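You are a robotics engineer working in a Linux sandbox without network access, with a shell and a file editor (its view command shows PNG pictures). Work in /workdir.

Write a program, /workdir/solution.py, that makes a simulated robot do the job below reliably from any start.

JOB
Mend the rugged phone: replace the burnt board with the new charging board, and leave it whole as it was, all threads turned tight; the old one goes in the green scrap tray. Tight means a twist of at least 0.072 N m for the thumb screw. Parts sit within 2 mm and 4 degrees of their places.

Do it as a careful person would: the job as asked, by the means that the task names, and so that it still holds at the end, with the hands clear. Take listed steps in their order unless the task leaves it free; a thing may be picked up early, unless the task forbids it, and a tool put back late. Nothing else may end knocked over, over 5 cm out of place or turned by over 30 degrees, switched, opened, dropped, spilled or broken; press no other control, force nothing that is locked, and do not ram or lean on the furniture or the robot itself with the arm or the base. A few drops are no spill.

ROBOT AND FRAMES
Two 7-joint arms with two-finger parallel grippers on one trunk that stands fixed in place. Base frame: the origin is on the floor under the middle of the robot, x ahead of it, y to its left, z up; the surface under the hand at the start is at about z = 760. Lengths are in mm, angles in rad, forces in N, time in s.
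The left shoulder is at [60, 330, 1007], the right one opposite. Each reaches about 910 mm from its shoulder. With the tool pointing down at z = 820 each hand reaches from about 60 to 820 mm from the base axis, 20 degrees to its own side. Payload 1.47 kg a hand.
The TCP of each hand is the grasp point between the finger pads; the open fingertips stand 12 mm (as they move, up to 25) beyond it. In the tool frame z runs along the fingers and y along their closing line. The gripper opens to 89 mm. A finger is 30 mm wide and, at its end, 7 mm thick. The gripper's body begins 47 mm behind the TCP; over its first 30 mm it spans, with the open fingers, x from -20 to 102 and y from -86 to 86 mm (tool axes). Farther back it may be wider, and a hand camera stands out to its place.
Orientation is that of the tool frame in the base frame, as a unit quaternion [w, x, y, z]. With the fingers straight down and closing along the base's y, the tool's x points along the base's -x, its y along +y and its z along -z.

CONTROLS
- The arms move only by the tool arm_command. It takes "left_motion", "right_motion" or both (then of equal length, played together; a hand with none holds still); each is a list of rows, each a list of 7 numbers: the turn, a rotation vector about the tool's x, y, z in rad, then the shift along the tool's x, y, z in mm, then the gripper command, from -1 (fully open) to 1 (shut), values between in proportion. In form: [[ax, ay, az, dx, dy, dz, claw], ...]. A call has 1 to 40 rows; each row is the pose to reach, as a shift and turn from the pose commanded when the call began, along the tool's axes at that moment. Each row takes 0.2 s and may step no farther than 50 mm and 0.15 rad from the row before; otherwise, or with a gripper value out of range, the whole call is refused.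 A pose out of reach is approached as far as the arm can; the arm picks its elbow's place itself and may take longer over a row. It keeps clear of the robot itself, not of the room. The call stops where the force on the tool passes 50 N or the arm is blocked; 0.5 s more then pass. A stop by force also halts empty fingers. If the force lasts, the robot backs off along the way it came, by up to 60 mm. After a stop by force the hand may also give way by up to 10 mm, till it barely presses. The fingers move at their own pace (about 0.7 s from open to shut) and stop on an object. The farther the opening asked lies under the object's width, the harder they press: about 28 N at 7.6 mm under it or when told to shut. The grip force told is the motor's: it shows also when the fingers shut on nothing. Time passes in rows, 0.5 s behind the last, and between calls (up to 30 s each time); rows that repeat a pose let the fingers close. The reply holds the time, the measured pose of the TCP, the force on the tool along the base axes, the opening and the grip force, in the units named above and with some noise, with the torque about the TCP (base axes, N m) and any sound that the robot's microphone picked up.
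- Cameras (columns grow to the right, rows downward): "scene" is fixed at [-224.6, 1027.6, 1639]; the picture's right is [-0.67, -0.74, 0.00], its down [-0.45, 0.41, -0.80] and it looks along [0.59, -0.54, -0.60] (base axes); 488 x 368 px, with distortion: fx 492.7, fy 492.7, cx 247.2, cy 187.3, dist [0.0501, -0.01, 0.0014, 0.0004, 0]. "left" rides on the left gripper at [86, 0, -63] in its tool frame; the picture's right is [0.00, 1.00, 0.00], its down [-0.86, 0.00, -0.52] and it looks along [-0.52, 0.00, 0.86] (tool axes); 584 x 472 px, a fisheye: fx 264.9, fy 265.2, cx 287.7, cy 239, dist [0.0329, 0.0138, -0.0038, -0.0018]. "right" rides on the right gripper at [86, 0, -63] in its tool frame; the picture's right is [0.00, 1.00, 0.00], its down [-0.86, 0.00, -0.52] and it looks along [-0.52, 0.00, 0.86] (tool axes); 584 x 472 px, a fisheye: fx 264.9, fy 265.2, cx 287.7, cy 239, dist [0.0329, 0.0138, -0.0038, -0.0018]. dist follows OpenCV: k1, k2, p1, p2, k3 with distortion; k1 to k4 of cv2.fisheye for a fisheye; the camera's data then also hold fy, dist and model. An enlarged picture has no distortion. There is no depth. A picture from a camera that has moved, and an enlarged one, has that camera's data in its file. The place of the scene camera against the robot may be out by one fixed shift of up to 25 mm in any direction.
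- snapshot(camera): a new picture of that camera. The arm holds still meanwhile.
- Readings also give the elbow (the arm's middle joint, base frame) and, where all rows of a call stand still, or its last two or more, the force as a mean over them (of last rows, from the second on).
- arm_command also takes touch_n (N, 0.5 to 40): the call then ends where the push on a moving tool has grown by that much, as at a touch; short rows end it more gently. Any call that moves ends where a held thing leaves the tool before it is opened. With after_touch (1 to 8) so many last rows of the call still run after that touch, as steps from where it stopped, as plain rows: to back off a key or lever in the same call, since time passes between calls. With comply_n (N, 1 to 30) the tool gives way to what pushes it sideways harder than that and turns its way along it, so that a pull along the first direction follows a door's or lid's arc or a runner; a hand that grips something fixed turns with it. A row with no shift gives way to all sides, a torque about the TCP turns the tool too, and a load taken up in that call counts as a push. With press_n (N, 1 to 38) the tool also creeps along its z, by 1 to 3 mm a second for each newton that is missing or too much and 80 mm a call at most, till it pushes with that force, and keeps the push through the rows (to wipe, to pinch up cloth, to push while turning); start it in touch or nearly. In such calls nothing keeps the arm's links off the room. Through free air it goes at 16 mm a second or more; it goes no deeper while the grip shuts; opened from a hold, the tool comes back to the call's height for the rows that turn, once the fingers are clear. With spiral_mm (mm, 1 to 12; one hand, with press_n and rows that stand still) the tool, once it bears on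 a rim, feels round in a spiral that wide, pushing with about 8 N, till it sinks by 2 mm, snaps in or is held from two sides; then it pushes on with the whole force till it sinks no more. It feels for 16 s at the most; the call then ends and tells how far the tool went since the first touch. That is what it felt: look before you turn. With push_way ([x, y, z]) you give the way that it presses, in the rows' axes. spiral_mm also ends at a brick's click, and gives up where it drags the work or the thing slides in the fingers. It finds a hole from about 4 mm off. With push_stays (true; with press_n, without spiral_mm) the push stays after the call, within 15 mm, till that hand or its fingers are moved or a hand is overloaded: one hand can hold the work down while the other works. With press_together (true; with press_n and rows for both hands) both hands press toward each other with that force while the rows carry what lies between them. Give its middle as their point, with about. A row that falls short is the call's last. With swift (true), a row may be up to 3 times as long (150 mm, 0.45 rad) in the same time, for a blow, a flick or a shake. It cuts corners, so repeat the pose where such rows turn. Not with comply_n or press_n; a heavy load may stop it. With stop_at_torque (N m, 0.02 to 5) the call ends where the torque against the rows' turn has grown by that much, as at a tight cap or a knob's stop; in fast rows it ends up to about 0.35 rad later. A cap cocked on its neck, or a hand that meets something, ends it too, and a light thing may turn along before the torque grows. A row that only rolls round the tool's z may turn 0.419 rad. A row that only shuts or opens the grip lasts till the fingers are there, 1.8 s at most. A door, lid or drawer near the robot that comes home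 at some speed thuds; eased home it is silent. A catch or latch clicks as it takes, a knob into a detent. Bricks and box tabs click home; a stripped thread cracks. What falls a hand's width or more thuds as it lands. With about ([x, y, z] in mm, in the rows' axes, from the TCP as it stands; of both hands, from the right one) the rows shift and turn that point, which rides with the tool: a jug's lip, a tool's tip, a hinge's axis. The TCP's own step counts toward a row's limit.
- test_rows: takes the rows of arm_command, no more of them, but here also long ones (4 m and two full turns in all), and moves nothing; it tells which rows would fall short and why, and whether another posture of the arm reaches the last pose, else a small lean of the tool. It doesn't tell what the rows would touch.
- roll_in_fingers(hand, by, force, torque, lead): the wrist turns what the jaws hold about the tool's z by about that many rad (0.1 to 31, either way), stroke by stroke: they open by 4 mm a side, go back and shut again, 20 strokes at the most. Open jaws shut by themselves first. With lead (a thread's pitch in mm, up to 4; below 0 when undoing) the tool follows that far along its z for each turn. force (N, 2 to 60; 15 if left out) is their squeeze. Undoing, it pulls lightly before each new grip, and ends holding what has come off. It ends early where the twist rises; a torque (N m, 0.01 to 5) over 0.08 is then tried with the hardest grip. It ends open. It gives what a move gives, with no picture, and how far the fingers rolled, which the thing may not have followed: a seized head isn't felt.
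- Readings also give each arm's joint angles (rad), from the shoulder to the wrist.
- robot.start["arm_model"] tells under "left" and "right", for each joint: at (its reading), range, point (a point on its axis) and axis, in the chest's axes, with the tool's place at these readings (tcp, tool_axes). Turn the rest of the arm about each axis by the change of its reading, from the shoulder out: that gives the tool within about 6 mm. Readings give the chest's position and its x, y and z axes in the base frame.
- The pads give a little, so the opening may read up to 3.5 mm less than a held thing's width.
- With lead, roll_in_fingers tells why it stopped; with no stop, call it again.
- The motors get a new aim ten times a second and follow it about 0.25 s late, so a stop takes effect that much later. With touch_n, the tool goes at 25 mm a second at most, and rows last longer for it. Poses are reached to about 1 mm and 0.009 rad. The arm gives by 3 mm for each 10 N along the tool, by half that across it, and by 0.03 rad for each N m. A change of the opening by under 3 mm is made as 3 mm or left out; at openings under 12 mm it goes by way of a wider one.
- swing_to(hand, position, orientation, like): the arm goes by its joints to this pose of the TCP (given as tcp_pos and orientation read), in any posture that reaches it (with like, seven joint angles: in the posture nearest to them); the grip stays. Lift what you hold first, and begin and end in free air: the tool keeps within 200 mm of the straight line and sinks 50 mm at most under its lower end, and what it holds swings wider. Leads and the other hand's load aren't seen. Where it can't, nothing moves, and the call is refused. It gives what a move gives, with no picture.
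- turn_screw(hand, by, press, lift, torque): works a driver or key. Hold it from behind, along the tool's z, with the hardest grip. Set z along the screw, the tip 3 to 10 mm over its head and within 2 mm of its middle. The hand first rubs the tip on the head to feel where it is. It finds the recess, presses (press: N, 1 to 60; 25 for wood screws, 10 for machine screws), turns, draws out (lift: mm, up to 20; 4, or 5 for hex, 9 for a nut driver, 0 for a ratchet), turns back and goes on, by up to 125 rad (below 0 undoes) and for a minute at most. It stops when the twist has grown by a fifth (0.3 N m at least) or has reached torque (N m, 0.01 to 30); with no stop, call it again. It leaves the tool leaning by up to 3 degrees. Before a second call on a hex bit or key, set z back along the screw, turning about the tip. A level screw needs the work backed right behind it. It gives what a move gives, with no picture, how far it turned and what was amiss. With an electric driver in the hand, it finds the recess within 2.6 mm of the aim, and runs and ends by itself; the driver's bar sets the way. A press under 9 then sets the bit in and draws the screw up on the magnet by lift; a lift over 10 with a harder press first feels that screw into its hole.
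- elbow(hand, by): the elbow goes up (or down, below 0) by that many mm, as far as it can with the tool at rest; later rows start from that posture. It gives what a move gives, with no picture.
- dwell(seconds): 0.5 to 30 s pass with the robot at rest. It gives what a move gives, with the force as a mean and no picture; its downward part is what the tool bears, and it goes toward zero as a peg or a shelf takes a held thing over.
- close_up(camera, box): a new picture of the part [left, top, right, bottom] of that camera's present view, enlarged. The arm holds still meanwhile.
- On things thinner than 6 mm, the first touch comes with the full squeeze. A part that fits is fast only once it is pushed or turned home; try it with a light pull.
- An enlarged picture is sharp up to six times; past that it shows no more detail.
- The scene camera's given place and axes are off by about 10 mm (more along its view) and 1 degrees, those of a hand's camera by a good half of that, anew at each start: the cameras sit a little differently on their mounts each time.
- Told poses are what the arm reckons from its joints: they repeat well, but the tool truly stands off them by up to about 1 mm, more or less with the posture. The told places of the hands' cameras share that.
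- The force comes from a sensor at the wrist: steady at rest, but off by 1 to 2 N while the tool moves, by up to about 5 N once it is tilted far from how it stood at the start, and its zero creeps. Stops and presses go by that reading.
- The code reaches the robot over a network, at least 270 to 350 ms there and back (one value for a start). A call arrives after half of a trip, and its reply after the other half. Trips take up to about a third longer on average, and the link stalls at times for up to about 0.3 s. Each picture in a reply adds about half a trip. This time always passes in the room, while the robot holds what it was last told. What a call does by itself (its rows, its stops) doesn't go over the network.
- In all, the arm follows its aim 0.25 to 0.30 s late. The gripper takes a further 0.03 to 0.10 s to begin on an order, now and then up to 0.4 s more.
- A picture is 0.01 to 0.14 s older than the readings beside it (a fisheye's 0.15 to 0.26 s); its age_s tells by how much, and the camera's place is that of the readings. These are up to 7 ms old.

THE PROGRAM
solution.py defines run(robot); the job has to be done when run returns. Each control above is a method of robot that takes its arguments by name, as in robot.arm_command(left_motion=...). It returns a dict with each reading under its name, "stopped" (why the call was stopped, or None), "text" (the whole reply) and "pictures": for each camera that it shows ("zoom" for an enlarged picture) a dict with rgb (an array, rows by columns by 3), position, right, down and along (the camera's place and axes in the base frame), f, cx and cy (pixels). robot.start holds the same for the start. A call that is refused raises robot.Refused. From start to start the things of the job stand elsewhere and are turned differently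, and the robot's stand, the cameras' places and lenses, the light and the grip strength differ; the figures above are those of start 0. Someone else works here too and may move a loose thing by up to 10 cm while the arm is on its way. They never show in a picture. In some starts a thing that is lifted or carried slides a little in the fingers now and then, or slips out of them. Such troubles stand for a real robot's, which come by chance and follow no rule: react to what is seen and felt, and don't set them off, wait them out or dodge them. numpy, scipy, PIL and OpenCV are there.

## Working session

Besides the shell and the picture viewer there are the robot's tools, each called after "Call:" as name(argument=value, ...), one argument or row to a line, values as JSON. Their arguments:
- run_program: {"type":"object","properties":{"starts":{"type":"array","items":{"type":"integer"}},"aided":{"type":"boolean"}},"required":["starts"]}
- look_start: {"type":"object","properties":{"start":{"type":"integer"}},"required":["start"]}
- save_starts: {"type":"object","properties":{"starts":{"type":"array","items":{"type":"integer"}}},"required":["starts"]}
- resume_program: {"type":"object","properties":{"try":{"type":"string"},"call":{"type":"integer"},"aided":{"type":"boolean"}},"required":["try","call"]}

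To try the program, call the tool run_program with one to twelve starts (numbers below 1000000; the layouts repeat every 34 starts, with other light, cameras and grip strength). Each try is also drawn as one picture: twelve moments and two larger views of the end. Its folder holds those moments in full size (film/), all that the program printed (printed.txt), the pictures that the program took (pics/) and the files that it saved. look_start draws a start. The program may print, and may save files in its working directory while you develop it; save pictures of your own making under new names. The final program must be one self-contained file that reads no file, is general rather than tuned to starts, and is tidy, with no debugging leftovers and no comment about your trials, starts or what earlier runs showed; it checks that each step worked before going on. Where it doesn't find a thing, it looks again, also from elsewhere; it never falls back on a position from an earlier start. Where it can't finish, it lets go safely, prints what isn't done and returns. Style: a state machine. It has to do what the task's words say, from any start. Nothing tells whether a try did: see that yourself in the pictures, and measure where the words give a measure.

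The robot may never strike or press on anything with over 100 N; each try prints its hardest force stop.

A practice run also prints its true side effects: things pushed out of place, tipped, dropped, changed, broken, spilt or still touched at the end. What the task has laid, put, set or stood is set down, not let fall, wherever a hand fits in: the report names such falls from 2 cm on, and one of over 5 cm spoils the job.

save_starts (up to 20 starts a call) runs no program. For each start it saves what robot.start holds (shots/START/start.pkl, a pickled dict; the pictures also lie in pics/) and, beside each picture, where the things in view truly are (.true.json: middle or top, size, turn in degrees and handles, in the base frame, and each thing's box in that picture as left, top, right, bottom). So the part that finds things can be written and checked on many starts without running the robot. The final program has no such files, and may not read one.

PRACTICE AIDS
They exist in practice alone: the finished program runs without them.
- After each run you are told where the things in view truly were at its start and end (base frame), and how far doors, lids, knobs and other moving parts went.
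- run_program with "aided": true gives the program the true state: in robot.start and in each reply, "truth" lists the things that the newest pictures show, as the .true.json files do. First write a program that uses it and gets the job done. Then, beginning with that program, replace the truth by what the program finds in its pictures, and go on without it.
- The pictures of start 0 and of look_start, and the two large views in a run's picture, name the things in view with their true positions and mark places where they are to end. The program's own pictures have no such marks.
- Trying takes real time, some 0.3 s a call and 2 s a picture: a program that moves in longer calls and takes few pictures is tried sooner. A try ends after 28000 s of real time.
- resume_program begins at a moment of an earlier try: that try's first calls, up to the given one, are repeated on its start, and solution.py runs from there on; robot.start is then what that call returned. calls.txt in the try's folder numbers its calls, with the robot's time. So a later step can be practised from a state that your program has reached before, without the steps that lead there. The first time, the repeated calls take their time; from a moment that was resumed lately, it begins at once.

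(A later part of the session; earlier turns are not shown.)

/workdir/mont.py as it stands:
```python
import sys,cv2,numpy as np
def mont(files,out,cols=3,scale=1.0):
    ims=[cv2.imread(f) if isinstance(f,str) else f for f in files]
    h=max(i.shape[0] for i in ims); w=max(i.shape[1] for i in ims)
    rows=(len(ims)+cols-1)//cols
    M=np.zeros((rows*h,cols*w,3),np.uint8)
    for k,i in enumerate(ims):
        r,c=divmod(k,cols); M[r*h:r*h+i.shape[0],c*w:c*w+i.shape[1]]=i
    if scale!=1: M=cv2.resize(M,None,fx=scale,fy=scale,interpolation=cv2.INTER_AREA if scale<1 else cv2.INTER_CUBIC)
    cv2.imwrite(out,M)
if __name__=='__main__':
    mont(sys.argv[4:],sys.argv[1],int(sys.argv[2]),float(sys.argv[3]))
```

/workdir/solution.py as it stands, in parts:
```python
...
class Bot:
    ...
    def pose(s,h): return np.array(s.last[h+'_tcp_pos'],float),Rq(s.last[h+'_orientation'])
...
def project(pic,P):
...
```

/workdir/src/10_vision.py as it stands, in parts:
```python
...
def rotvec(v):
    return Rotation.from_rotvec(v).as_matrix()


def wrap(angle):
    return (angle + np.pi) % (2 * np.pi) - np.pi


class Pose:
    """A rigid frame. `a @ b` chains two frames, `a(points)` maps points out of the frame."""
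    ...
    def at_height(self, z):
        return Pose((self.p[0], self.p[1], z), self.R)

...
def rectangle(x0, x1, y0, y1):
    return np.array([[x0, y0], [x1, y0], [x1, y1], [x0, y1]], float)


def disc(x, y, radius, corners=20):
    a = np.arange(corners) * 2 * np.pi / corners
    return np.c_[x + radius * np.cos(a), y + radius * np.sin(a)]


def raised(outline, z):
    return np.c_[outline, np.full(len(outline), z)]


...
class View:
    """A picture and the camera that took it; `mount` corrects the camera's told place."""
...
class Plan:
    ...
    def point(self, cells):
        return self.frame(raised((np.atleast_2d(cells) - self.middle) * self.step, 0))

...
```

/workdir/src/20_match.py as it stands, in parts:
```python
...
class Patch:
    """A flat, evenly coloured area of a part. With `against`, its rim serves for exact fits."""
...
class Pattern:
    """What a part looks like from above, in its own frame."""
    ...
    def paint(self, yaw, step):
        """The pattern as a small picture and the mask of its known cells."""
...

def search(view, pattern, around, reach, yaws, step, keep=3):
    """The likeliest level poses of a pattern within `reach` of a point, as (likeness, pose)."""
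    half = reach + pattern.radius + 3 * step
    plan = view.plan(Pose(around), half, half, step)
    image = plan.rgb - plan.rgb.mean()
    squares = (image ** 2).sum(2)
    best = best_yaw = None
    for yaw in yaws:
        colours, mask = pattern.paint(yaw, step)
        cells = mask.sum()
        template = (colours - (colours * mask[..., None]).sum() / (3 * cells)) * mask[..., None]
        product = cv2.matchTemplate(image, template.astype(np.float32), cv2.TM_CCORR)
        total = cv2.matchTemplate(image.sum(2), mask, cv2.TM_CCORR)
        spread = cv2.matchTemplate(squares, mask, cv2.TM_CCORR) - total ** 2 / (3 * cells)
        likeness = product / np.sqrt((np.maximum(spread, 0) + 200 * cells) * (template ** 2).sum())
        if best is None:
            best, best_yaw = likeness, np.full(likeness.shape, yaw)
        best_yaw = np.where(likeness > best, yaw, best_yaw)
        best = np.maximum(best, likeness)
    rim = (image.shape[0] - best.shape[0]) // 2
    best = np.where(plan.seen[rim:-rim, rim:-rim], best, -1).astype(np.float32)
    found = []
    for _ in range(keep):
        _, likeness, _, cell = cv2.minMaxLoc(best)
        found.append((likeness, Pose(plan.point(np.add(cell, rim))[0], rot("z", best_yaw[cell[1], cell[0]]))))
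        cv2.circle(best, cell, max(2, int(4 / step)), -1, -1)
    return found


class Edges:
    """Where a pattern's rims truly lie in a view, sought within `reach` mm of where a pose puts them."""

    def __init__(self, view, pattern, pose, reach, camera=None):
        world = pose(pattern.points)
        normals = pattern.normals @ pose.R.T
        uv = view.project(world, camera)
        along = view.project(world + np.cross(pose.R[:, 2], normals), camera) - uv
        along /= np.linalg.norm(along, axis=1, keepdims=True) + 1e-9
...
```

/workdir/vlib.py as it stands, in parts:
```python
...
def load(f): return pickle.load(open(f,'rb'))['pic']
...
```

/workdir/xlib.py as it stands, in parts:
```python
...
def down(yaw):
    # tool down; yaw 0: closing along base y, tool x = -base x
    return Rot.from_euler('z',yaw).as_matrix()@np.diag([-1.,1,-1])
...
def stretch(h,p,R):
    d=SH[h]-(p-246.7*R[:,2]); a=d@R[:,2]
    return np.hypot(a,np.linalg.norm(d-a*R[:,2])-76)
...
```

```bash
cd /workdir
cat start0/pics/000_right.json; python3 - <<'E'
import re
s=open('/workdir/src/20_match.py').read()
a=s.index('def search('); b=s.index('class Edges')
s=s[:a]+'''def search(view, pattern, frame, reach, turns, step, keep=3):
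    """The likeliest poses of a pattern in a frame's plane, within `reach` of its origin, as (likeness, pose)."""
    half = reach + pattern.radius + 3 * step
    plan = view.plan(frame, half, half, step)
    image = plan.rgb - plan.rgb.mean()
    squares = (image ** 2).sum(2)
    best, best_turn = -1.0, 0.0
    for turn in turns:
        colours, mask = pattern.paint(turn, step)
        cells = mask.sum()
        template = (colours - (colours * mask[..., None]).sum() / (3 * cells)) * mask[..., None]
        product = cv2.matchTemplate(image, template.astype(np.float32), cv2.TM_CCORR)
        total = cv2.matchTemplate(image.sum(2), mask, cv2.TM_CCORR)
        spread = cv2.matchTemplate(squares, mask, cv2.TM_CCORR) - total ** 2 / (3 * cells)
        likeness = product / np.sqrt((np.maximum(spread, 0) + 200 * cells) * (template ** 2).sum())
        best_turn = np.where(likeness > best, turn, best_turn)
        best = np.maximum(best, likeness)
    rim = (image.shape[0] - best.shape[0]) // 2
    best = np.where(plan.seen[rim:-rim, rim:-rim], best, -1).astype(np.float32)
    found = []
    for _ in range(keep):
        _, likeness, _, cell = cv2.minMaxLoc(best)
        turn = rot("z", best_turn[cell[1], cell[0]])
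        found.append((likeness, Pose(plan.point(np.add(cell, rim))[0], frame.R @ turn)))
        cv2.circle(best, cell, max(2, int(0.12 * reach / step)), -1, -1)
    return found


'''+s[b:]
open('/workdir/src/20_match.py','w').write(s)
E
cat > src/30_parts.py <<'E'
# ---------------------------------------------------------------- the parts
# A part's frame lies on its top face. x runs along the phone towards its speaker end, z points up.

TABLE = 760.0
PHONE_TOP = TABLE + 35.0
SCREWS = (-77.0, 77.0)

ORANGE, SLATE, GREY, WHITE = (215, 110, 55), (65, 65, 70), (115, 115, 130), (210, 210, 220)
BLACK, BLUE, BRASS, YELLOW = (30, 28, 30), (55, 75, 135), (190, 150, 50), (210, 190, 45)
RED, GREEN, OLIVE = (185, 70, 70), (40, 130, 70), (75, 75, 40)

SHELL_PATTERN = Pattern(
    [Patch([[-86, -28], [-76, -38], [76, -38], [86, -28], [86, 28], [76, 38], [-76, 38], [-86, 28]], 0, ORANGE),
     Patch(rectangle(-69, -51, 0, 30), 0, SLATE), Patch(rectangle(-25, 25, -9, 9), 0, SLATE)]
    + [Patch(rectangle(x - 1.22, x + 1.22, y, y + 18), 0.7, SLATE, ORANGE)
       for x in -34.76 + 8 * np.arange(13) for y in (-32, 14)]
    + [Patch(disc(x, 0, 12), 0, None) for x in SCREWS], spacing=3.0)

PHONE_PATTERN = Pattern(
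    [Patch(rectangle(-72, -38, -27, 27), -11, BLUE), Patch(rectangle(-68, -56, -26, -4), -9.55, WHITE, BLUE)]
    + [Patch(rectangle(-67, -57, y - 5, y + 5), -5.35, WHITE) for y in (8, 21)]
    + [Patch(disc(-62.1, y, 3.25, 12), -5.35, BLACK, WHITE) for y in (8, 21)]
    + [Patch(disc(x, 0, 4.55), -1.8, BRASS) for x in SCREWS]
    + [Patch(disc(x, 0, 2.2, 16), -1.8, BLACK, BRASS) for x in SCREWS], spacing=2.0)

BATTERY_PATTERN = Pattern(
    [Patch(rectangle(-33, 31.5, -27, 27), 0, YELLOW), Patch(rectangle(-30, 30, -25, 25), 0, WHITE, YELLOW),
     Patch(rectangle(-33.5, -30.5, -12, 12), 0, RED), Patch(rectangle(-13, 12, -19, -13.5), 0, GREY),
     Patch(rectangle(-19, 18, 2.5, 8), 0, (150, 150, 165)), Patch(rectangle(-23, 23, 11, 17), 0, (150, 150, 165))],
    spacing=2.0)

SPEAKER_PATTERN = Pattern(
    [Patch(rectangle(-14, 14, -27, 27), 0, GREY), Patch(rectangle(-28, -14, -20, 20), 0, GREY),
     Patch(rectangle(-7.95, 7.95, -16.95, 16.95), 0, WHITE, GREY)]
    + [Patch(rectangle(-5.95, 5.95, y - 0.78, y + 0.78), 0, SLATE, WHITE) for y in 3.19 * (np.arange(10) - 4.5)],
    spacing=1.5)


def board_pattern(colour, marks):
    return Pattern([Patch(rectangle(-12, 12, -24, 24), -3, colour), *marks,
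                    Patch(rectangle(-9.9, 1.9, -21.9, -12.1), -0.3, WHITE, SLATE),
                    Patch(disc(-4, 16, 5), -0.1, WHITE, SLATE)], spacing=1.2)


NEW_BOARD_PATTERN = board_pattern(GREEN, [Patch(rectangle(4.7, 11.7, -4, 4), -0.2, WHITE, SLATE),
                                          Patch(rectangle(-8, -1, -6, 8), -2, SLATE)])
OLD_BOARD_PATTERN = board_pattern(OLIVE, [Patch(disc(*blot), -1, BLACK) for blot in
                                          ((4, 0, 7), (-2, -6, 7), (5, 9, 5), (6, -12, 4))])


class Part:
    """A thing to be found and, but for the phone itself, to be handled."""

    def __init__(self, name, pattern, grain, height, seat=None, width=0.0, depth=0.0, middle=0.0, lean=0.0):
        self.name, self.pattern = name, pattern
        self.grain = grain                              # cell size that resolves its pattern
        self.rest = Pose((0, 0, height), rot("y", lean))   # how it lies on a flat surface
        self.seat = seat and Pose(seat)                 # its place in the phone
        self.width, self.depth, self.middle = width, depth, middle   # where the fingertips take it
        self.pose = None                                # where it was last seen
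E
cat > t11.py <<'E'
from vlib import *
import json
ALL=np.radians(np.arange(0,360,10))
TRAY=Pattern([Patch(rectangle(-30,30,-36,36),0,WHITE),*NEW_BOARD_PATTERN.patches],3)
for s in range(34):
    S=pickle.load(open(f'shots/{s}/start.pkl','rb'))
    T={}
    for f in glob.glob(f'shots/{s}/pics/*.true.json'):
        for t in json.load(open(f))['things']: T[t['name']]=t
    out=f'{s:2d}'
    for c,P,name,z,cen,st in (('right',SHELL_PATTERN,'rugged phone',795,(620,-120),3),('left',SHELL_PATTERN,'rugged phone',795,(620,-120),3),('left',TRAY,'charging board',777,(720,120),2.5),('right',TRAY,'charging board',777,(720,120),2.5)):
        v=View(S['pictures'][c]); t0=time.time()
        f=search(v,P,Pose((*cen,z)),330,ALL,st)
        d=[np.hypot(*(p.p[:2]-T[name]['centre'][:2])) for _,p in f]; k=int(np.argmin(d))
        out+=' | %d %3.0f %4.0f %.2f/%.2f'%(k,d[k],np.degrees(wrap(f[k][1].yaw-np.radians(T[name]['yaw']))),f[0][0],f[1][0])
    print(out,round(time.time()-t0,1))
E
python3 t11.py
```

```text
{"position": [351.9, -149.8, 1096.4], "right": [0.0006, 1.0, 0.0007], "down": [0.8549, -0.0008, 0.5189], "along": [0.5189, 0.0003, -0.8549], "f": 264.9, "cx": 287.7, "cy": 239.0, "fy": 265.2, "dist": [0.0329, 0.0138, -0.0038, -0.0018], "model": "fisheye", "age_s": 0.175} 0 | 0   6    4 0.89/0.72 | 0  10    4 0.91/0.74 | 1   6    2 0.68/0.67 | 0  19 -168 0.73/0.67 1.0
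 1 | 0  10    3 0.91/0.76 | 0   1    3 0.93/0.75 | 0  19 -178 0.74/0.71 | 0  74  -88 0.63/0.55 1.0
 2 | 0   0    0 0.93/0.75 | 0  18    0 0.81/0.77 | 0  45 -177 0.76/0.62 | 0  12    3 0.71/0.61 1.0
 3 | 1 267   18 0.77/0.77 | 0   1   -2 0.83/0.80 | 0  19  175 0.70/0.66 | 0  26 -175 0.74/0.55 1.0
 4 | 0  10   -3 0.91/0.78 | 0  11   -3 0.91/0.77 | 0  25 -180 0.73/0.65 | 2 192    0 0.64/0.64 1.1
 5 | 0  13    1 0.91/0.81 | 0  10    1 0.92/0.81 | 0   6   -5 0.70/0.59 | 0  15 -175 0.69/0.60 1.1
 6 | 0   9    4 0.89/0.78 | 0  11    4 0.92/0.81 | 0   4   -3 0.75/0.65 | 1  87   87 0.68/0.57 1.1
 7 | 0   7    4 0.88/0.81 | 0  23    4 0.88/0.80 | 0   7  173 0.68/0.64 | 2 263  -97 0.49/0.47 0.7
 8 | 0  10   -1 0.93/0.79 | 0   9   -1 0.92/0.74 | 0  20  175 0.71/0.64 | 0   3 -175 0.76/0.53 1.0
 9 | 0   7   -1 0.91/0.80 | 0   6   -1 0.94/0.77 | 0  16 -177 0.74/0.68 | 0  19    3 0.73/0.66 0.7
10 | 0   2    4 0.80/0.78 | 0   5    4 0.91/0.77 | 0   4    3 0.72/0.69 | 0   4    3 0.68/0.54 0.7
11 | 0   4    2 0.91/0.77 | 0 163 -148 0.79/0.78 | 0  18  179 0.71/0.67 | 1 134   -1 0.58/0.54 0.7
12 | 0   9    5 0.82/0.72 | 0  18    5 0.91/0.80 | 0  15 -177 0.73/0.63 | 2  12   13 0.65/0.64 1.1
13 | 0   4   -2 0.91/0.75 | 0  14   -2 0.93/0.85 | 0   7 -179 0.71/0.69 | 1 240   -9 0.67/0.55 1.0
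14 | 0   0   -2 0.90/0.80 | 0   3   -2 0.88/0.79 | 0  16  177 0.69/0.63 | 1 186  177 0.57/0.53 1.0
15 | 1   4    4 0.84/0.75 | 2 200 -146 0.85/0.75 | 0  25  177 0.70/0.65 | 0  33 -173 0.70/0.53 1.1
16 | 0   8   -3 0.91/0.80 | 0   7   -3 0.85/0.81 | 0  22 -179 0.68/0.65 | 2 143   91 0.55/0.50 1.1
17 | 0  12    2 0.91/0.77 | 0   5    2 0.94/0.83 | 0   4   -3 0.69/0.62 | 1 222 -143 0.62/0.61 1.1
18 | 0   8    1 0.90/0.75 | 0   2    1 0.93/0.79 | 0  15 -178 0.70/0.62 | 0  40    2 0.71/0.64 1.0
19 | 0  18    5 0.87/0.80 | 0   8    5 0.88/0.78 | 0  21  179 0.70/0.65 | 0  49 -171 0.74/0.64 0.9
20 | 0   5   -1 0.93/0.76 | 0   6   -1 0.93/0.75 | 0  18 -171 0.76/0.59 | 1 239    9 0.61/0.59 0.7
21 | 0  18   -1 0.89/0.75 | 0   9   -1 0.89/0.81 | 0  25  179 0.72/0.64 | 1 219   -1 0.59/0.51 0.7
22 | 0   2   -2 0.92/0.77 | 0  16   -2 0.93/0.76 | 0   8 -166 0.75/0.62 | 0 216   34 0.51/0.48 1.1
23 | 0   3    1 0.92/0.80 | 0  14    1 0.94/0.79 | 1   7    5 0.67/0.66 | 0  21    5 0.71/0.65 1.1
24 | 0   9   -3 0.88/0.84 | 1   8   -3 0.85/0.81 | 0  27  175 0.73/0.62 | 0  34 -175 0.73/0.53 1.1
25 | 0   5    0 0.92/0.84 | 0  11    0 0.92/0.83 | 1  17 -179 0.69/0.67 | 0  32    1 0.74/0.67 1.0
26 | 0   9   -5 0.87/0.78 | 0   5    5 0.86/0.78 | 0  22  178 0.73/0.59 | 0  28    8 0.73/0.61 1.1
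27 | 0   4   -2 0.90/0.74 | 0   6   -2 0.87/0.85 | 0  30  178 0.69/0.67 | 1 199   -2 0.65/0.57 0.8
28 | 0   9   -4 0.86/0.80 | 0   5   -4 0.90/0.76 | 0  15 -180 0.68/0.66 | 0  23 -180 0.73/0.67 1.1
29 | 0   7   -3 0.90/0.80 | 0   7   -3 0.93/0.79 | 0  19  175 0.69/0.66 | 2 246  -15 0.68/0.62 1.0
30 | 0   7    4 0.86/0.78 | 0   4    4 0.91/0.78 | 0  21  177 0.72/0.67 | 0   9 -173 0.72/0.67 1.0
31 | 0   8   -2 0.92/0.75 | 2 312   18 0.79/0.79 | 0  27 -172 0.73/0.59 | 1 263  -72 0.53/0.49 0.7
32 | 0   1    3 0.92/0.79 | 0   4    3 0.84/0.79 | 0   8   -2 0.71/0.60 | 2 203  -22 0.53/0.46 0.8
33 | 0  10    0 0.93/0.76 | 0   9    0 0.95/0.81 | 0   6  179 0.71/0.62 | 0  13    9 0.69/0.62 1.1
```

```bash
cd /workdir && cat > t12.py <<'E'
from xlib import *
import json,glob
out=[]
for s in range(34):
    T={};sc=set()
    for f in glob.glob(f'shots/{s}/pics/*.true.json'):
        for t in json.load(open(f))['things']:
            T[t['name']]=t
    ph=T['rugged phone'];y=np.radians(ph['yaw']);c=np.array([*ph['centre'][:2],822]);u=np.array([np.cos(y),np.sin(y),0])
    st=[stretch('right',c+k*u,down(0)) for k in(-77,77)]; hi=[stretch('right',c+k*u+[0,0,45],down(0)) for k in(-77,77)]
    tr=T['scrap tray'];lf=T.get('rugged phone leaflet')
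    print(s,np.round(st),np.round(hi),'tray',tr['centre'][:2],tr['yaw'],round(np.hypot(tr['centre'][0]-60,tr['centre'][1]+330)),'board',T['charging board']['centre'][:2],'leaf',lf and (lf['centre'][:2],lf['yaw']))
E
python3 t12.py; cut -c1-190 runs/008_start0/log.txt | head -40; cut -c1-170 runs/006_start0/log.txt | sed -n '1,16p;100,130p'
```

```text
0 [526. 504.] [533. 511.] tray [490.0, 213.0] -95.0 693 board [676.0, 279.0] leaf None
1 [460. 510.] [468. 517.] tray [585.0, 63.0] -109.0 656 board [746.0, 91.0] leaf None
2 [641. 523.] [646. 530.] tray [634.0, 258.0] -100.0 822 board [796.0, 286.0] leaf None
3 [574. 470.] [581. 478.] tray [614.0, 88.0] -105.0 694 board [809.0, 109.0] leaf None
4 [550. 480.] [557. 488.] tray [641.0, 194.0] -91.0 782 board [782.0, 198.0] leaf None
5 [505. 464.] [513. 472.] tray [559.0, 157.0] -106.0 697 board [715.0, 235.0] leaf None
6 [503. 437.] [510. 446.] tray [557.0, 141.0] -109.0 685 board [727.0, 110.0] leaf ([620.0, 478.0], -99.0)
7 [592. 525.] [598. 533.] tray [699.0, 82.0] -112.0 760 board [855.0, 142.0] leaf None
8 [501. 485.] [508. 493.] tray [551.0, 108.0] -88.0 658 board [735.0, 133.0] leaf None
9 [455. 441.] [463. 449.] tray [566.0, 217.0] 86.0 745 board [731.0, 263.0] leaf None
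10 [564. 445.] [570. 453.] tray [543.0, 42.0] -90.0 610 board [739.0, 104.0] leaf None
11 [592. 639.] [599. 644.] tray [680.0, 139.0] -89.0 777 board [871.0, 185.0] leaf None
12 [517. 523.] [524. 530.] tray [631.0, 68.0] 164.0 696 board [789.0, 140.0] leaf None
13 [495. 506.] [503. 513.] tray [564.0, 81.0] -72.0 650 board [784.0, 130.0] leaf None
14 [529. 490.] [536. 497.] tray [606.0, 134.0] -95.0 717 board [768.0, 119.0] leaf None
15 [636. 605.] [642. 611.] tray [645.0, 151.0] -77.0 757 board [879.0, 201.0] leaf None
16 [526. 592.] [533. 598.] tray [618.0, 60.0] 21.0 681 board [803.0, 119.0] leaf None
17 [469. 495.] [477. 503.] tray [547.0, 86.0] -81.0 640 board [769.0, 107.0] leaf ([706.0, 390.0], -93.0)
18 [529. 504.] [536. 512.] tray [580.0, 96.0] -97.0 672 board [762.0, 131.0] leaf ([678.0, 433.0], -81.0)
19 [512. 413.] [520. 422.] tray [602.0, 7.0] 83.0 638 board [754.0, 124.0] leaf None
20 [565. 453.] [571. 461.] tray [596.0, 87.0] -81.0 679 board [770.0, 107.0] leaf None
21 [609. 574.] [615. 580.] tray [652.0, 74.0] -109.0 717 board [867.0, 127.0] leaf None
22 [518. 525.] [526. 532.] tray [550.0, 125.0] -88.0 669 board [769.0, 177.0] leaf None
23 [406. 422.] [416. 431.] tray [516.0, 58.0] -109.0 599 board [686.0, 88.0] leaf None
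24 [584. 509.] [591. 516.] tray [555.0, 115.0] -105.0 666 board [782.0, 223.0] leaf None
25 [516. 426.] [523. 435.] tray [529.0, 140.0] -86.0 664 board [694.0, 173.0] leaf None
26 [541. 540.] [548. 547.] tray [636.0, 190.0] -80.0 776 board [786.0, 200.0] leaf None
27 [545. 553.] [552. 560.] tray [652.0, 57.0] -77.0 707 board [869.0, 103.0] leaf None
28 [493. 478.] [500. 486.] tray [534.0, 127.0] -98.0 658 board [692.0, 153.0] leaf ([629.0, 456.0], -91.0)
29 [466. 435.] [474. 443.] tray [555.0, 155.0] -94.0 693 board [716.0, 142.0] leaf ([640.0, 471.0], -85.0)
30 [465. 479.] [473. 486.] tray [539.0, 139.0] -74.0 670 board [688.0, 172.0] leaf ([590.0, 482.0], -84.0)
31 [629. 555.] [635. 562.] tray [693.0, 163.0] -96.0 802 board [862.0, 173.0] leaf None
32 [562. 458.] [569. 467.] tray [575.0, 128.0] -107.0 689 board [768.0, 156.0] leaf None
33 [444. 521.] [452. 528.] tray [598.0, 63.0] 159.0 666 board [759.0, 118.0] leaf None
move[ 470. -350.  850.] right t 153.2 [470.4, -351.5, 850.8] F [-0.2, -0.7, 0.1] M [0.06, -0.05, -0.01] w 15.9 28.1 stop: None {}
move[ 470. -350.  808.] right t 154.5 [470.5, -351.0, 808.2] F [-0.3, 0.2, -0.4] M [-0.04, -0.05, 0.0] w 15.9 28.1 stop: None {}
move[ 470. -350.  796.] right t 156.6 [470.9, -350.9, 802.0] F [-0.3, -0.1, 0.1] M [0.03, -0.05, 0.0] w 15.9 27.9 stop: stopped in row 6 (right hand): the force on the tool changed by as muc
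grip right t 158.0 [470.9, -350.8, 802.0] F [-0.2, 0.0, 0.2] M [-0.01, -0.04, 0.0] w 30.0 0.0 stop: None {}
move[ 470. -350.  860.] right t 159.3 [470.5, -349.9, 860.2] F [0.0, -0.2, 0.1] M [0.03, -0.02, 0.0] w 30.0 0.1 stop: None {}
move[542.6  -5.2 850. ] right t 162.4 [543.0, -5.9, 849.5] F [-0.2, 0.0, 0.0] M [-0.01, -0.04, 0.0] w 64.0 0.0 stop: None {}
move[542.6  -5.2 807.9] right t 165.1 [543.3, -5.9, 807.3] F [-0.3, 0.1, 0.3] M [-0.02, -0.05, 0.0] w 64.0 0.0 stop: None {}
grip right t 166.4 [543.0, -5.9, 807.6] F [-0.3, -0.3, 0.3] M [0.05, -0.03, 0.01] w 54.0 27.9 stop: None {}
move[542.6  -5.2 815. ] right t 169.1 [542.8, -5.7, 814.5] F [-0.3, -0.2, -0.7] M [0.02, -0.06, 0.0] w 54.0 28.3 stop: None {}
move[542.6  -5.2 850. ] right t 170.2 [542.4, -5.4, 849.3] F [-0.3, 0.2, -0.6] M [-0.01, -0.05, 0.0] w 54.0 27.9 stop: None {}
move[ 470. -190.  850.] right t 172.7 [469.7, -190.3, 849.5] F [0.0, 0.3, -0.6] M [-0.02, 0.0, 0.0] w 54.0 28.6 stop: None {}
move[ 470. -190.  790.] right t 174.0 [470.9, -190.9, 790.1] F [-0.1, 0.1, -0.7] M [-0.02, -0.02, 0.0] w 54.0 28.2 stop: None {}
move[ 470. -190.  778.] right t 176.2 [470.5, -190.4, 784.1] F [-0.3, -0.1, 0.3] M [0.02, -0.01, 0.01] w 54.0 27.9 stop: stopped in row 6 (right hand): the force on the tool changed by as mu
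grip right t 177.4 [470.5, -190.4, 784.1] F [-0.2, -0.1, 0.3] M [0.01, -0.04, 0.0] w 66.4 0.0 stop: None {}
move[ 470. -190.  860.] right t 178.8 [470.5, -190.8, 859.3] F [-0.4, 0.2, 0.0] M [-0.02, -0.06, 0.0] w 66.4 0.1 stop: None {}
move[554.2 -29.  858. ] right t 181.3 [554.6, -30.3, 857.3] F [0.0, -0.2, 0.3] M [0.01, -0.03, 0.0] w 88.8 0.0 stop: None {}
{'name': 'charging board', 'centre': [676.0, 279.0, 774.0], 'size': [24.0, 48.0, 6.0], 'yaw': -82.0, 'tilt': 0, 'foot_top_z': [771.0, 777.0]}
{'name': 'speaker box', 'centre': [561.0, -46.0, 787.0], 'size': [44.0, 54.0, 12.0], 'yaw': -64.0, 'tilt': 0, 'foot_top_z': [781.0, 793.0]}
{'name': 'thick battery', 'centre': [470.0, -189.0, 764.0], 'size': [65.0, 54.0, 9.0], 'yaw': -90.0, 'tilt': 0, 'foot_top_z': [760.0, 769.0]}
{'name': 'burnt board', 'centre': [565.0, -53.0, 784.0], 'size': [24.0, 48.0, 6.0], 'yaw': -64.0, 'tilt': 0, 'foot_top_z': [781.0, 787.0]}
move[565.5 -52.3 850. ] right t 184.7 [565.7, -52.9, 849.4] F [-0.1, 0.1, 0.3] M [-0.02, -0.03, 0.0] w 64.0 0.1 stop: None {}
move[565.5 -52.3 809.4] right t 187.2 [565.7, -52.9, 809.0] F [-0.2, 0.0, 0.2] M [-0.01, -0.03, 0.0] w 64.0 0.1 stop: None {}
grip right t 188.6 [565.8, -53.0, 809.1] F [-0.3, -0.1, 0.4] M [0.01, -0.06, 0.0] w 54.0 27.9 stop: None {}
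move[565.5 -52.3 817. ] right t 190.5 [566.1, -52.0, 816.4] F [-0.3, 0.1, 0.1] M [-0.03, -0.06, 0.0] w 54.0 28.5 stop: None {}
move[565.5 -52.3 850. ] right t 191.7 [565.4, -52.4, 849.3] F [-0.4, 0.2, 0.2] M [-0.02, -0.05, 0.0] w 54.0 27.7 stop: None {}
move[ 560. -210.  850.] right t 194.0 [560.2, -210.7, 849.2] F [-0.3, 0.5, 0.0] M [-0.07, -0.05, 0.0] w 54.0 28.3 stop: None {}
move[ 560. -210.  794.] right t 195.4 [560.5, -210.9, 793.6] F [0.0, 0.0, 0.1] M [0.0, 0.0, 0.0] w 54.0 27.9 stop: None {}
move[ 560. -210.  782.] right t 197.5 [560.4, -211.0, 788.0] F [-0.4, 0.1, 0.5] M [-0.01, -0.06, 0.0] w 54.0 27.7 stop: stopped in row 6 (right hand): the force on the tool changed by as muc
grip right t 198.8 [560.5, -210.9, 788.0] F [-0.4, 0.0, 0.2] M [0.0, -0.07, 0.0] w 65.9 0.0 stop: None {}
move[ 560. -210.  860.] right t 200.1 [560.1, -210.4, 860.1] F [-0.3, 0.1, 0.2] M [-0.02, -0.05, 0.0] w 65.9 0.0 stop: None {}
move[557.2 -35.3 858. ] right t 203.2 [558.1, -37.0, 857.9] F [-0.1, -0.2, 0.2] M [0.01, -0.03, 0.0] w 88.8 0.0 stop: None {}
{'name': 'charging board', 'centre': [676.0, 279.0, 774.0], 'size': [24.0, 48.0, 6.0], 'yaw': -82.0, 'tilt': 0, 'foot_top_z': [771.0, 777.0]}
{'name': 'speaker box', 'centre': [560.0, -203.0, 764.0], 'size': [44.0, 54.0, 12.0], 'yaw': -90.0, 'tilt': 12, 'foot_top_z': [754.0, 774.0]}
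{'name': 'thick battery', 'centre': [470.0, -189.0, 764.0], 'size': [65.0, 54.0, 9.0], 'yaw': -90.0, 'tilt': 0, 'foot_top_z': [760.0, 769.0]}
{'name': 'burnt board', 'centre': [565.0, -53.0, 784.0], 'size': [24.0, 48.0, 6.0], 'yaw': -64.0, 'tilt': 0, 'foot_top_z': [781.0, 787.0]}
move[565.5 -52.3 858. ] right t 208.2 [565.9, -53.2, 857.8] F [-0.3, -0.1, 0.1] M [0.01, -0.06, 0.0] w 88.8 0.0 stop: None {}
move[567.3 -55.9 858. ] right t 214.8 [568.3, -56.6, 858.0] F [-0.3, -0.1, 0.3] M [0.0, -0.05, 0.0] w 88.8 0.0 stop: None {}
move[567.3 -55.9 858. ] right t 219.3 [567.4, -56.2, 857.7] F [-0.2, -0.1, 0.3] M [0.0, -0.03, 0.0] w 88.8 0.2 stop: None {}cut: runs/006_start0/log.txt: No such file or directory
```

```bash
cd /workdir && cat > src/00_head.py <<'E'
"""Replaces the burnt charging board of a rugged phone.

The left hand fetches the new board; the right hand opens the phone, swaps the boards and closes it again.
Every part is found in the hand cameras' pictures before it is taken and checked there after it is set down.
Lengths are in mm, angles in rad, forces in N.
"""
from collections import Counter
from enum import Enum
from itertools import combinations

import cv2
import numpy as np
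from scipy import ndimage
from scipy.optimize import least_squares
from scipy.spatial.transform import Rotation

E
cat > src/40_hand.py <<'E'
# ---------------------------------------------------------------- the hands

class Setback(Exception):
    """A step did not work out; it may be tried again."""


def pointing_down(yaw, lean=0.0):
    """Tool axes with the fingers down. A lean raises the camera's side and sends the fingertips towards it."""
    return rot("z", yaw) @ np.diag([-1.0, 1.0, -1.0]) @ rot("y", lean)


class Hand:
    """One arm with its gripper and camera."""

    ROLL_LIMIT = 2.72

    def __init__(self, robot, side):
        self.robot, self.side = robot, side
        self.sign = 1 if side == "left" else -1
        self.shoulder = np.array([60.0, 330.0 * self.sign, 1007.0])
        self.lens = robot.start["pictures"][side]
        self.read(robot.start)
        self.eye = self.pose.inv() @ View(self.lens).told
        self.mount = Pose()
        self.opening = OPEN
        self.load = self.hold = None    # the part in the fingers, and its pose in the tool's frame

    def read(self, reply):
        w, x, y, z = reply[self.side + "_orientation"]
        self.pose = Pose(reply[self.side + "_tcp_pos"], Rotation.from_quat([x, y, z, w]).as_matrix())
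        self.width = reply[self.side + "_width"]
        self.force = np.array(reply[self.side + "_ft_force"], float)
        self.twist = reply[self.side + "_moment"][2]
        self.wrist = reply[self.side + "_joint angles"][6]
        return reply.get("stopped")

    def reaches(self, pose, spare=6.0):
        to_shoulder = self.shoulder - pose((0, 0, -246.7))
        along = to_shoulder @ pose.R[:, 2]
        across = np.linalg.norm(to_shoulder - along * pose.R[:, 2])
        return np.hypot(along, across - 76.0) <= 649.0 - spare

    def heading(self, pose, wrist=0.0):
        """A pose's yaw, counted on the turn of the wrist that lies nearest to the given one."""
        near = self.sign * (2.6 + wrist)
        return near + wrap(np.arctan2(-pose.R[0, 1], pose.R[1, 1]) - near)

    def send(self, steps, **options):
        """Plays rows of [turn, shift]; tells why they were stopped, if they were."""
        claw = float(np.clip(1 - 2 * self.opening / OPEN, -1, 1))
        rows = [[*map(float, step), claw] for step in steps]
        return self.read(self.robot.arm_command(**{self.side + "_motion": rows}, **options))

    def move(self, *targets, pace=45.0, **options):
        """Goes through the targets in straight lines, counted from where the tool truly is."""
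        poses, start, yaw = [], self.pose, self.heading(self.pose, self.wrist)
        for target in targets:
            turn = self.heading(target) - yaw
            bend = Rotation.from_matrix(start.R.T @ rot("z", -turn) @ target.R).as_rotvec()
            count = int(max(np.linalg.norm(target.p - start.p) / pace, (abs(turn) + np.linalg.norm(bend)) / 0.14)) + 1
            poses += [Pose(start.p + t * (target.p - start.p), rot("z", t * turn) @ start.R @ rotvec(t * bend))
                      for t in np.arange(1, count + 1) / count]
            start, yaw = target, yaw + turn
        base = self.pose
        for first in range(0, len(poses), 21):
            steps = [base.inv() @ pose for pose in poses[first:first + 21]]
            stopped = self.send([[*Rotation.from_matrix(s.R).as_rotvec(), *s.p] for s in steps], **options)
            if stopped:
                return stopped
            base = base @ steps[-1]
        return None

    def go(self, *targets, pace=45.0):
        """A move through free air that has to arrive."""
        stopped = self.move(*targets, pace=pace)
        self.check_load()
        if np.linalg.norm(self.pose.p - targets[-1].p) > 8:
            raise Setback(f"the {self.side} hand did not get there ({stopped or 'out of reach'})")

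    def travel(self, target, height, pace=45.0):
        """Goes to a pose by way of a level path on which the TCP keeps at or above `height`."""
        if np.linalg.norm(target.p[:2] - self.pose.p[:2]) < 12:
            return self.go(target, pace=pace)
        corners = [pose.at_height(height) for pose in (self.pose, target) if pose.p[2] < height - 2]
        return self.go(*corners, target, pace=pace)

    def rise(self, by, pace=20.0):
        """Straight up, without turning."""
        count = int(by / pace) + 1
        shift = self.pose.R.T @ UP * by
        self.send([[0, 0, 0, *(shift * k / count)] for k in range(1, count + 1)])
        self.check_load()

    def sink(self, by, touch, pace=1.2):
        """Straight down till it touches something; tells whether it did."""
        count = min(int(by / pace) + 1, 40)
        shift = self.pose.R.T @ UP * -by
        stopped = self.send([[0, 0, 0, *(shift * k / count)] for k in range(1, count + 1)], touch_n=touch)
        self.check_load()
        return bool(stopped)

    def settle(self, target, within=0.2):
        """Corrects the tool's place over a target till it is that near."""
        for _ in range(3):
            self.move(target, pace=10.0)
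            if np.linalg.norm((self.pose.p - target.p)[:2]) < within:
                break

    def roll(self, angle, sink=0.0, pace=0.41, regrip=None, **options):
        """Turns about the tool's z, after setting the fingers to a new opening if one is given."""
        count = min(int(abs(angle) / pace) + 1, 39)
        steps = [[0, 0, angle * k / count, 0, 0, sink * k / count] for k in range(1, count + 1)]
        if regrip is not None:
            self.opening = regrip
            steps.insert(0, np.zeros(6))
        return self.send(steps, **options)

    def roll_left(self, way):
        """How far the tool can still roll one way (1 or -1) about its z."""
        return way * self.ROLL_LIMIT + self.sign * self.wrist

    def grip(self, opening):
        self.opening = opening
        self.send([np.zeros(6)])

    def check_load(self):
        """Raises a setback if the part has left the fingers."""
        part = self.load
        if part and self.width < self.opening + 4:
            part.pose, self.load = self.pose @ self.hold, None
            raise Setback(f"the {part.name} slipped out of the fingers")

    def looking_from(self, place, axes):
        """The tool's pose that puts the camera at a place."""
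        return Pose(place - axes @ self.eye.p, axes)

    def snapshot(self):
        return self.view(self.robot.snapshot(camera=self.side)["pictures"][self.side])

    def close_up(self, point, radius):
        """An enlarged picture of what lies within a radius of a point."""
        ahead = View(self.lens)
        uv = ahead.project(point + raised(disc(0, 0, radius), 0), self.pose @ self.eye @ self.mount)
        size = np.array(ahead.rgb.shape[1::-1])
        low, high = np.clip(uv.min(0), 0, size - 40), np.clip(uv.max(0), 40, size)
        half = min(max((high - low).max() / 2, 30), size.min() / 2)
        middle = np.clip((low + high) / 2, half, size - half)
        box = [int(v) for v in (*(middle - half), *(middle + half))]
        return self.view(self.robot.close_up(camera=self.side, box=box)["pictures"]["zoom"])

    def view(self, picture):
        return View(picture, self.mount, self.pose, self.width)
E
cat > dev.py <<'E'


# ================================================================ DEV HARNESS (not part of the final program)
import pickle as _pk, time as _time, traceback as _tb
_LOG = open('log.txt', 'a', buffering=1)
np.set_printoptions(precision=2, suppress=True, linewidth=220)
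def log(*a): print(*a, file=_LOG)
def ps(p): return 'None' if p is None else '%s yaw %.2f tilt %.2f' % (p.p, np.degrees(p.yaw), np.degrees(p.tilt))
def six(m): return '%s %s' % (m.p, np.degrees(Rotation.from_matrix(m.R).as_rotvec()))
class Spy:
    def __init__(s, robot):
        s._r = robot; s.start = robot.start; s.Refused = robot.Refused; s.n = N0; s.truth = {}
    def __getattr__(s, name):
        def call(**kw):
            try: rep = getattr(s._r, name)(**kw)
            except s._r.Refused as e:
                log('  REFUSED', name, e); raise
            s.n += 1
            h = kw.get('hand') or kw.get('camera') or ('left' if 'left_motion' in kw else 'right')
            if 'pictures' in rep and rep['pictures'] and name in ('snapshot', 'close_up'):
                pic = list(rep['pictures'].values())[0]
                _pk.dump({'pic': pic, 'hand': h}, open('p%03d.pkl' % s.n, 'wb'))
                log('  #%d %s %s' % (s.n, name, kw.get('box', '')))
            else:
                rows = kw.get(h + '_motion'); opt = {k: v for k, v in kw.items() if not k.endswith('_motion')}
                ex = {k: v for k, v in rep.items() if not k.startswith(('left', 'right', 'chest')) and k not in ('pictures', 'truth', 'text', 'time_s', 'stopped')}
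                log('  #%d t%.0f %s %s%s %s -> %s F%s Mz %.2f w%.1f/%.0f j7 %.2f %s %s' % (s.n, rep['time_s'], h[0], name if not rows else '%dr' % len(rows), np.array(rows[-1]) if rows else '', opt or '',
                    rep[h + '_tcp_pos'], rep[h + '_ft_force'], rep[h + '_moment'][2], rep[h + '_width'], rep[h + '_finger_force'], rep[h + '_joint angles'][6], (rep['stopped'] or '')[:110], ex or ''))
            t = rep.get('truth')
            if t:
                for x in (t['things'] if isinstance(t, dict) else t):
                    if 'centre' in x and any(k in x['name'] for k in ('board', 'speaker', 'battery', 'shell', 'screw', 'phone', 'tray')):
                        key = x['name'] + (str(int(x['centre'][1] // 60)) if 'screw' in x['name'] else '')
                        val = (x['centre'], x.get('yaw'), x.get('tilt'))
                        if s.truth.get(key) != val: s.truth[key] = val; log('      TRUE', x['name'], *val)
            return rep
        return call
def _plain(o):
    if isinstance(o, Pose): return ('POSE', o.p.tolist(), o.R.tolist())
    if isinstance(o, np.ndarray): return ('ARR', o.tolist(), str(o.dtype))
    if isinstance(o, Part): return ('PART', o.name)
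    if isinstance(o, (list, tuple)): return ('SEQ', [_plain(x) for x in o])
    if isinstance(o, (np.floating, np.integer)): return o.item()
    return o
def _dump(job):
    d = {}
    for k, v in vars(job).items():
        if isinstance(v, Hand): d[k] = {a: _plain(getattr(v, a)) for a in ('mount', 'eye', 'opening', 'load', 'hold', 'pose', 'width', 'wrist')}; d[k]['lens'] = {a: _plain(b) for a, b in v.lens.items() if a != 'rgb'}
        elif isinstance(v, Part): d[k] = {a: _plain(getattr(v, a)) for a in ('pose', 'spot') if hasattr(v, a)}
        elif isinstance(v, Bench): d[k] = {a: _plain(b) for a, b in vars(v).items()}
        elif k in ('tray', 'loose', 'tight'): d[k] = _plain(v)
    return d
def _load(job, d):
    parts = {p.name: p for p in vars(job).values() if isinstance(p, Part)}
    def back(o):
        if isinstance(o, tuple):
            return {'POSE': lambda: Pose(o[1], o[2]), 'ARR': lambda: np.array(o[1], o[2]), 'PART': lambda: parts[o[1]], 'SEQ': lambda: [back(x) for x in o[1]]}[o[0]]()
        return o
    for k, v in d.items():
        if k == 'bench': job.bench = Bench.__new__(Bench)
        if isinstance(v, dict):
            for a, b in v.items():
                if a == 'lens': b = {x: back(y) for x, y in b.items()}; b['rgb'] = np.zeros((472, 584, 3), np.uint8); setattr(getattr(job, k), a, b)
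                else: setattr(getattr(job, k), a, back(b))
        else: setattr(job, k, back(v))
def _trace(cls, name, show):
    f = getattr(cls, name)
    def g(*a, **k):
        r = f(*a, **k); log('   ', name, show(r, *a, **k)); return r
    setattr(cls, name, g)
_fit = fit
def fit(views, pattern, pose, *a, **k):
    r = _fit(views, pattern, pose, *a, **k); log('      fit', ps(r[0]), '%.2f' % r[1]); return r
_sm = solve_mount
def solve_mount(*a):
    r = _sm(*a); log('    mount', six(r[0]), 'pose', ps(r[1]), '%.2f' % r[2]); return r
_print = print
def run(robot):
    spy = Spy(robot)
    if SAVED:
        import zlib, base64
        d = _pk.loads(zlib.decompress(base64.b64decode(SAVED)))
        st = dict(robot.start); st['pictures'] = {}
        for h in ('left', 'right'):
            st['pictures'][h] = dict(rgb=np.zeros((472, 584, 3), np.uint8), position=[0, 0, 0], right=[1, 0, 0], down=[0, 1, 0], along=[0, 0, 1])
            for k, v in (('_orientation', [0, 0, 1, 0]), ('_tcp_pos', [0, 0, 0]), ('_width', 0), ('_ft_force', [0, 0, 0]), ('_moment', [0, 0, 0]), ('_joint angles', [0] * 7)): st.setdefault(h + k, v)
        spy.start = st
    job = Repair(spy)
    if SAVED: _load(job, d)
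    step = job.step
    def traced(state):
        log('STATE', state.name, 'after call', spy.n)
        _pk.dump(_dump(job), open('state_%03d_%s.pkl' % (spy.n, state.name), 'wb'))
        if state.name == STOP: return State.DONE
        try: return step(state)
        except Exception as e:
            log('SETBACK', type(e).__name__, e)
            if not isinstance(e, Setback): log(_tb.format_exc())
            raise
    job.step = traced
    if 'experiment' in globals(): return experiment(job, spy)
    job.run(*([State[FIRST]] if FIRST else []))
E
cat > build.py <<'E'
"""build.py final | build.py dev [stop=STATE] [from=runs/X/state_N_STATE.pkl] [x=file]"""
import sys,glob,re,zlib,base64
a=dict(x.split('=') for x in sys.argv[2:])
src=''
for f in sorted(glob.glob('/workdir/src/*.py')): src+=('\n\n' if src else '')+open(f).read().strip('\n')+'\n'
if sys.argv[1]=='dev':
    saved,n0,first='',0,None
    if 'from' in a:
        saved=base64.b64encode(zlib.compress(open(a['from'],'rb').read())).decode()
        m=re.search(r'state_(\d+)_(\w+)\.pkl',a['from']); n0=int(m[1]); first=a.get('first',m[2])
    src+=open('/workdir/dev.py').read()+f'\nSAVED={saved!r}\nN0={n0}\nFIRST={first!r}\nSTOP={a.get("stop")!r}\n'
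    if 'x' in a: src+=open(a['x']).read()
compile(src,'solution.py','exec')
open('/workdir/solution.py','w').write(src); print(len(src.splitlines()),'lines')
E
cat > t13.py <<'E'
from vlib import *
import json
def green(rgb):
    r,g,b=np.moveaxis(cv2.GaussianBlur(rgb,(0,0),1)+3,2,0)
    return (g>1.25*r)&(g>1.05*b)&(b>0.42*g)
ims=[]
for s in range(34):
    S=pickle.load(open(f'shots/{s}/start.pkl','rb'))
    T={}
    for f in glob.glob(f'shots/{s}/pics/*.true.json'):
        for t in json.load(open(f))['things']: T[t['name']]=t
    v=View(S['pictures']['left']); c=T['scrap tray']['centre']
    pl=v.plan(Pose((*c[:2],784)),130,110,2)
    im=pl.rgb.astype(np.uint8)[...,::-1].copy(); m=green(pl.rgb); im2=im.copy(); im2[m]=(255,0,255); ims.append(np.hstack([im,im2]))
mont(ims,'v/a.png',6)
E
sed -i 's/\[1-8\]\*/[0-8]*/' vlib.py; python3 t13.py
```

```text
(no output)
```

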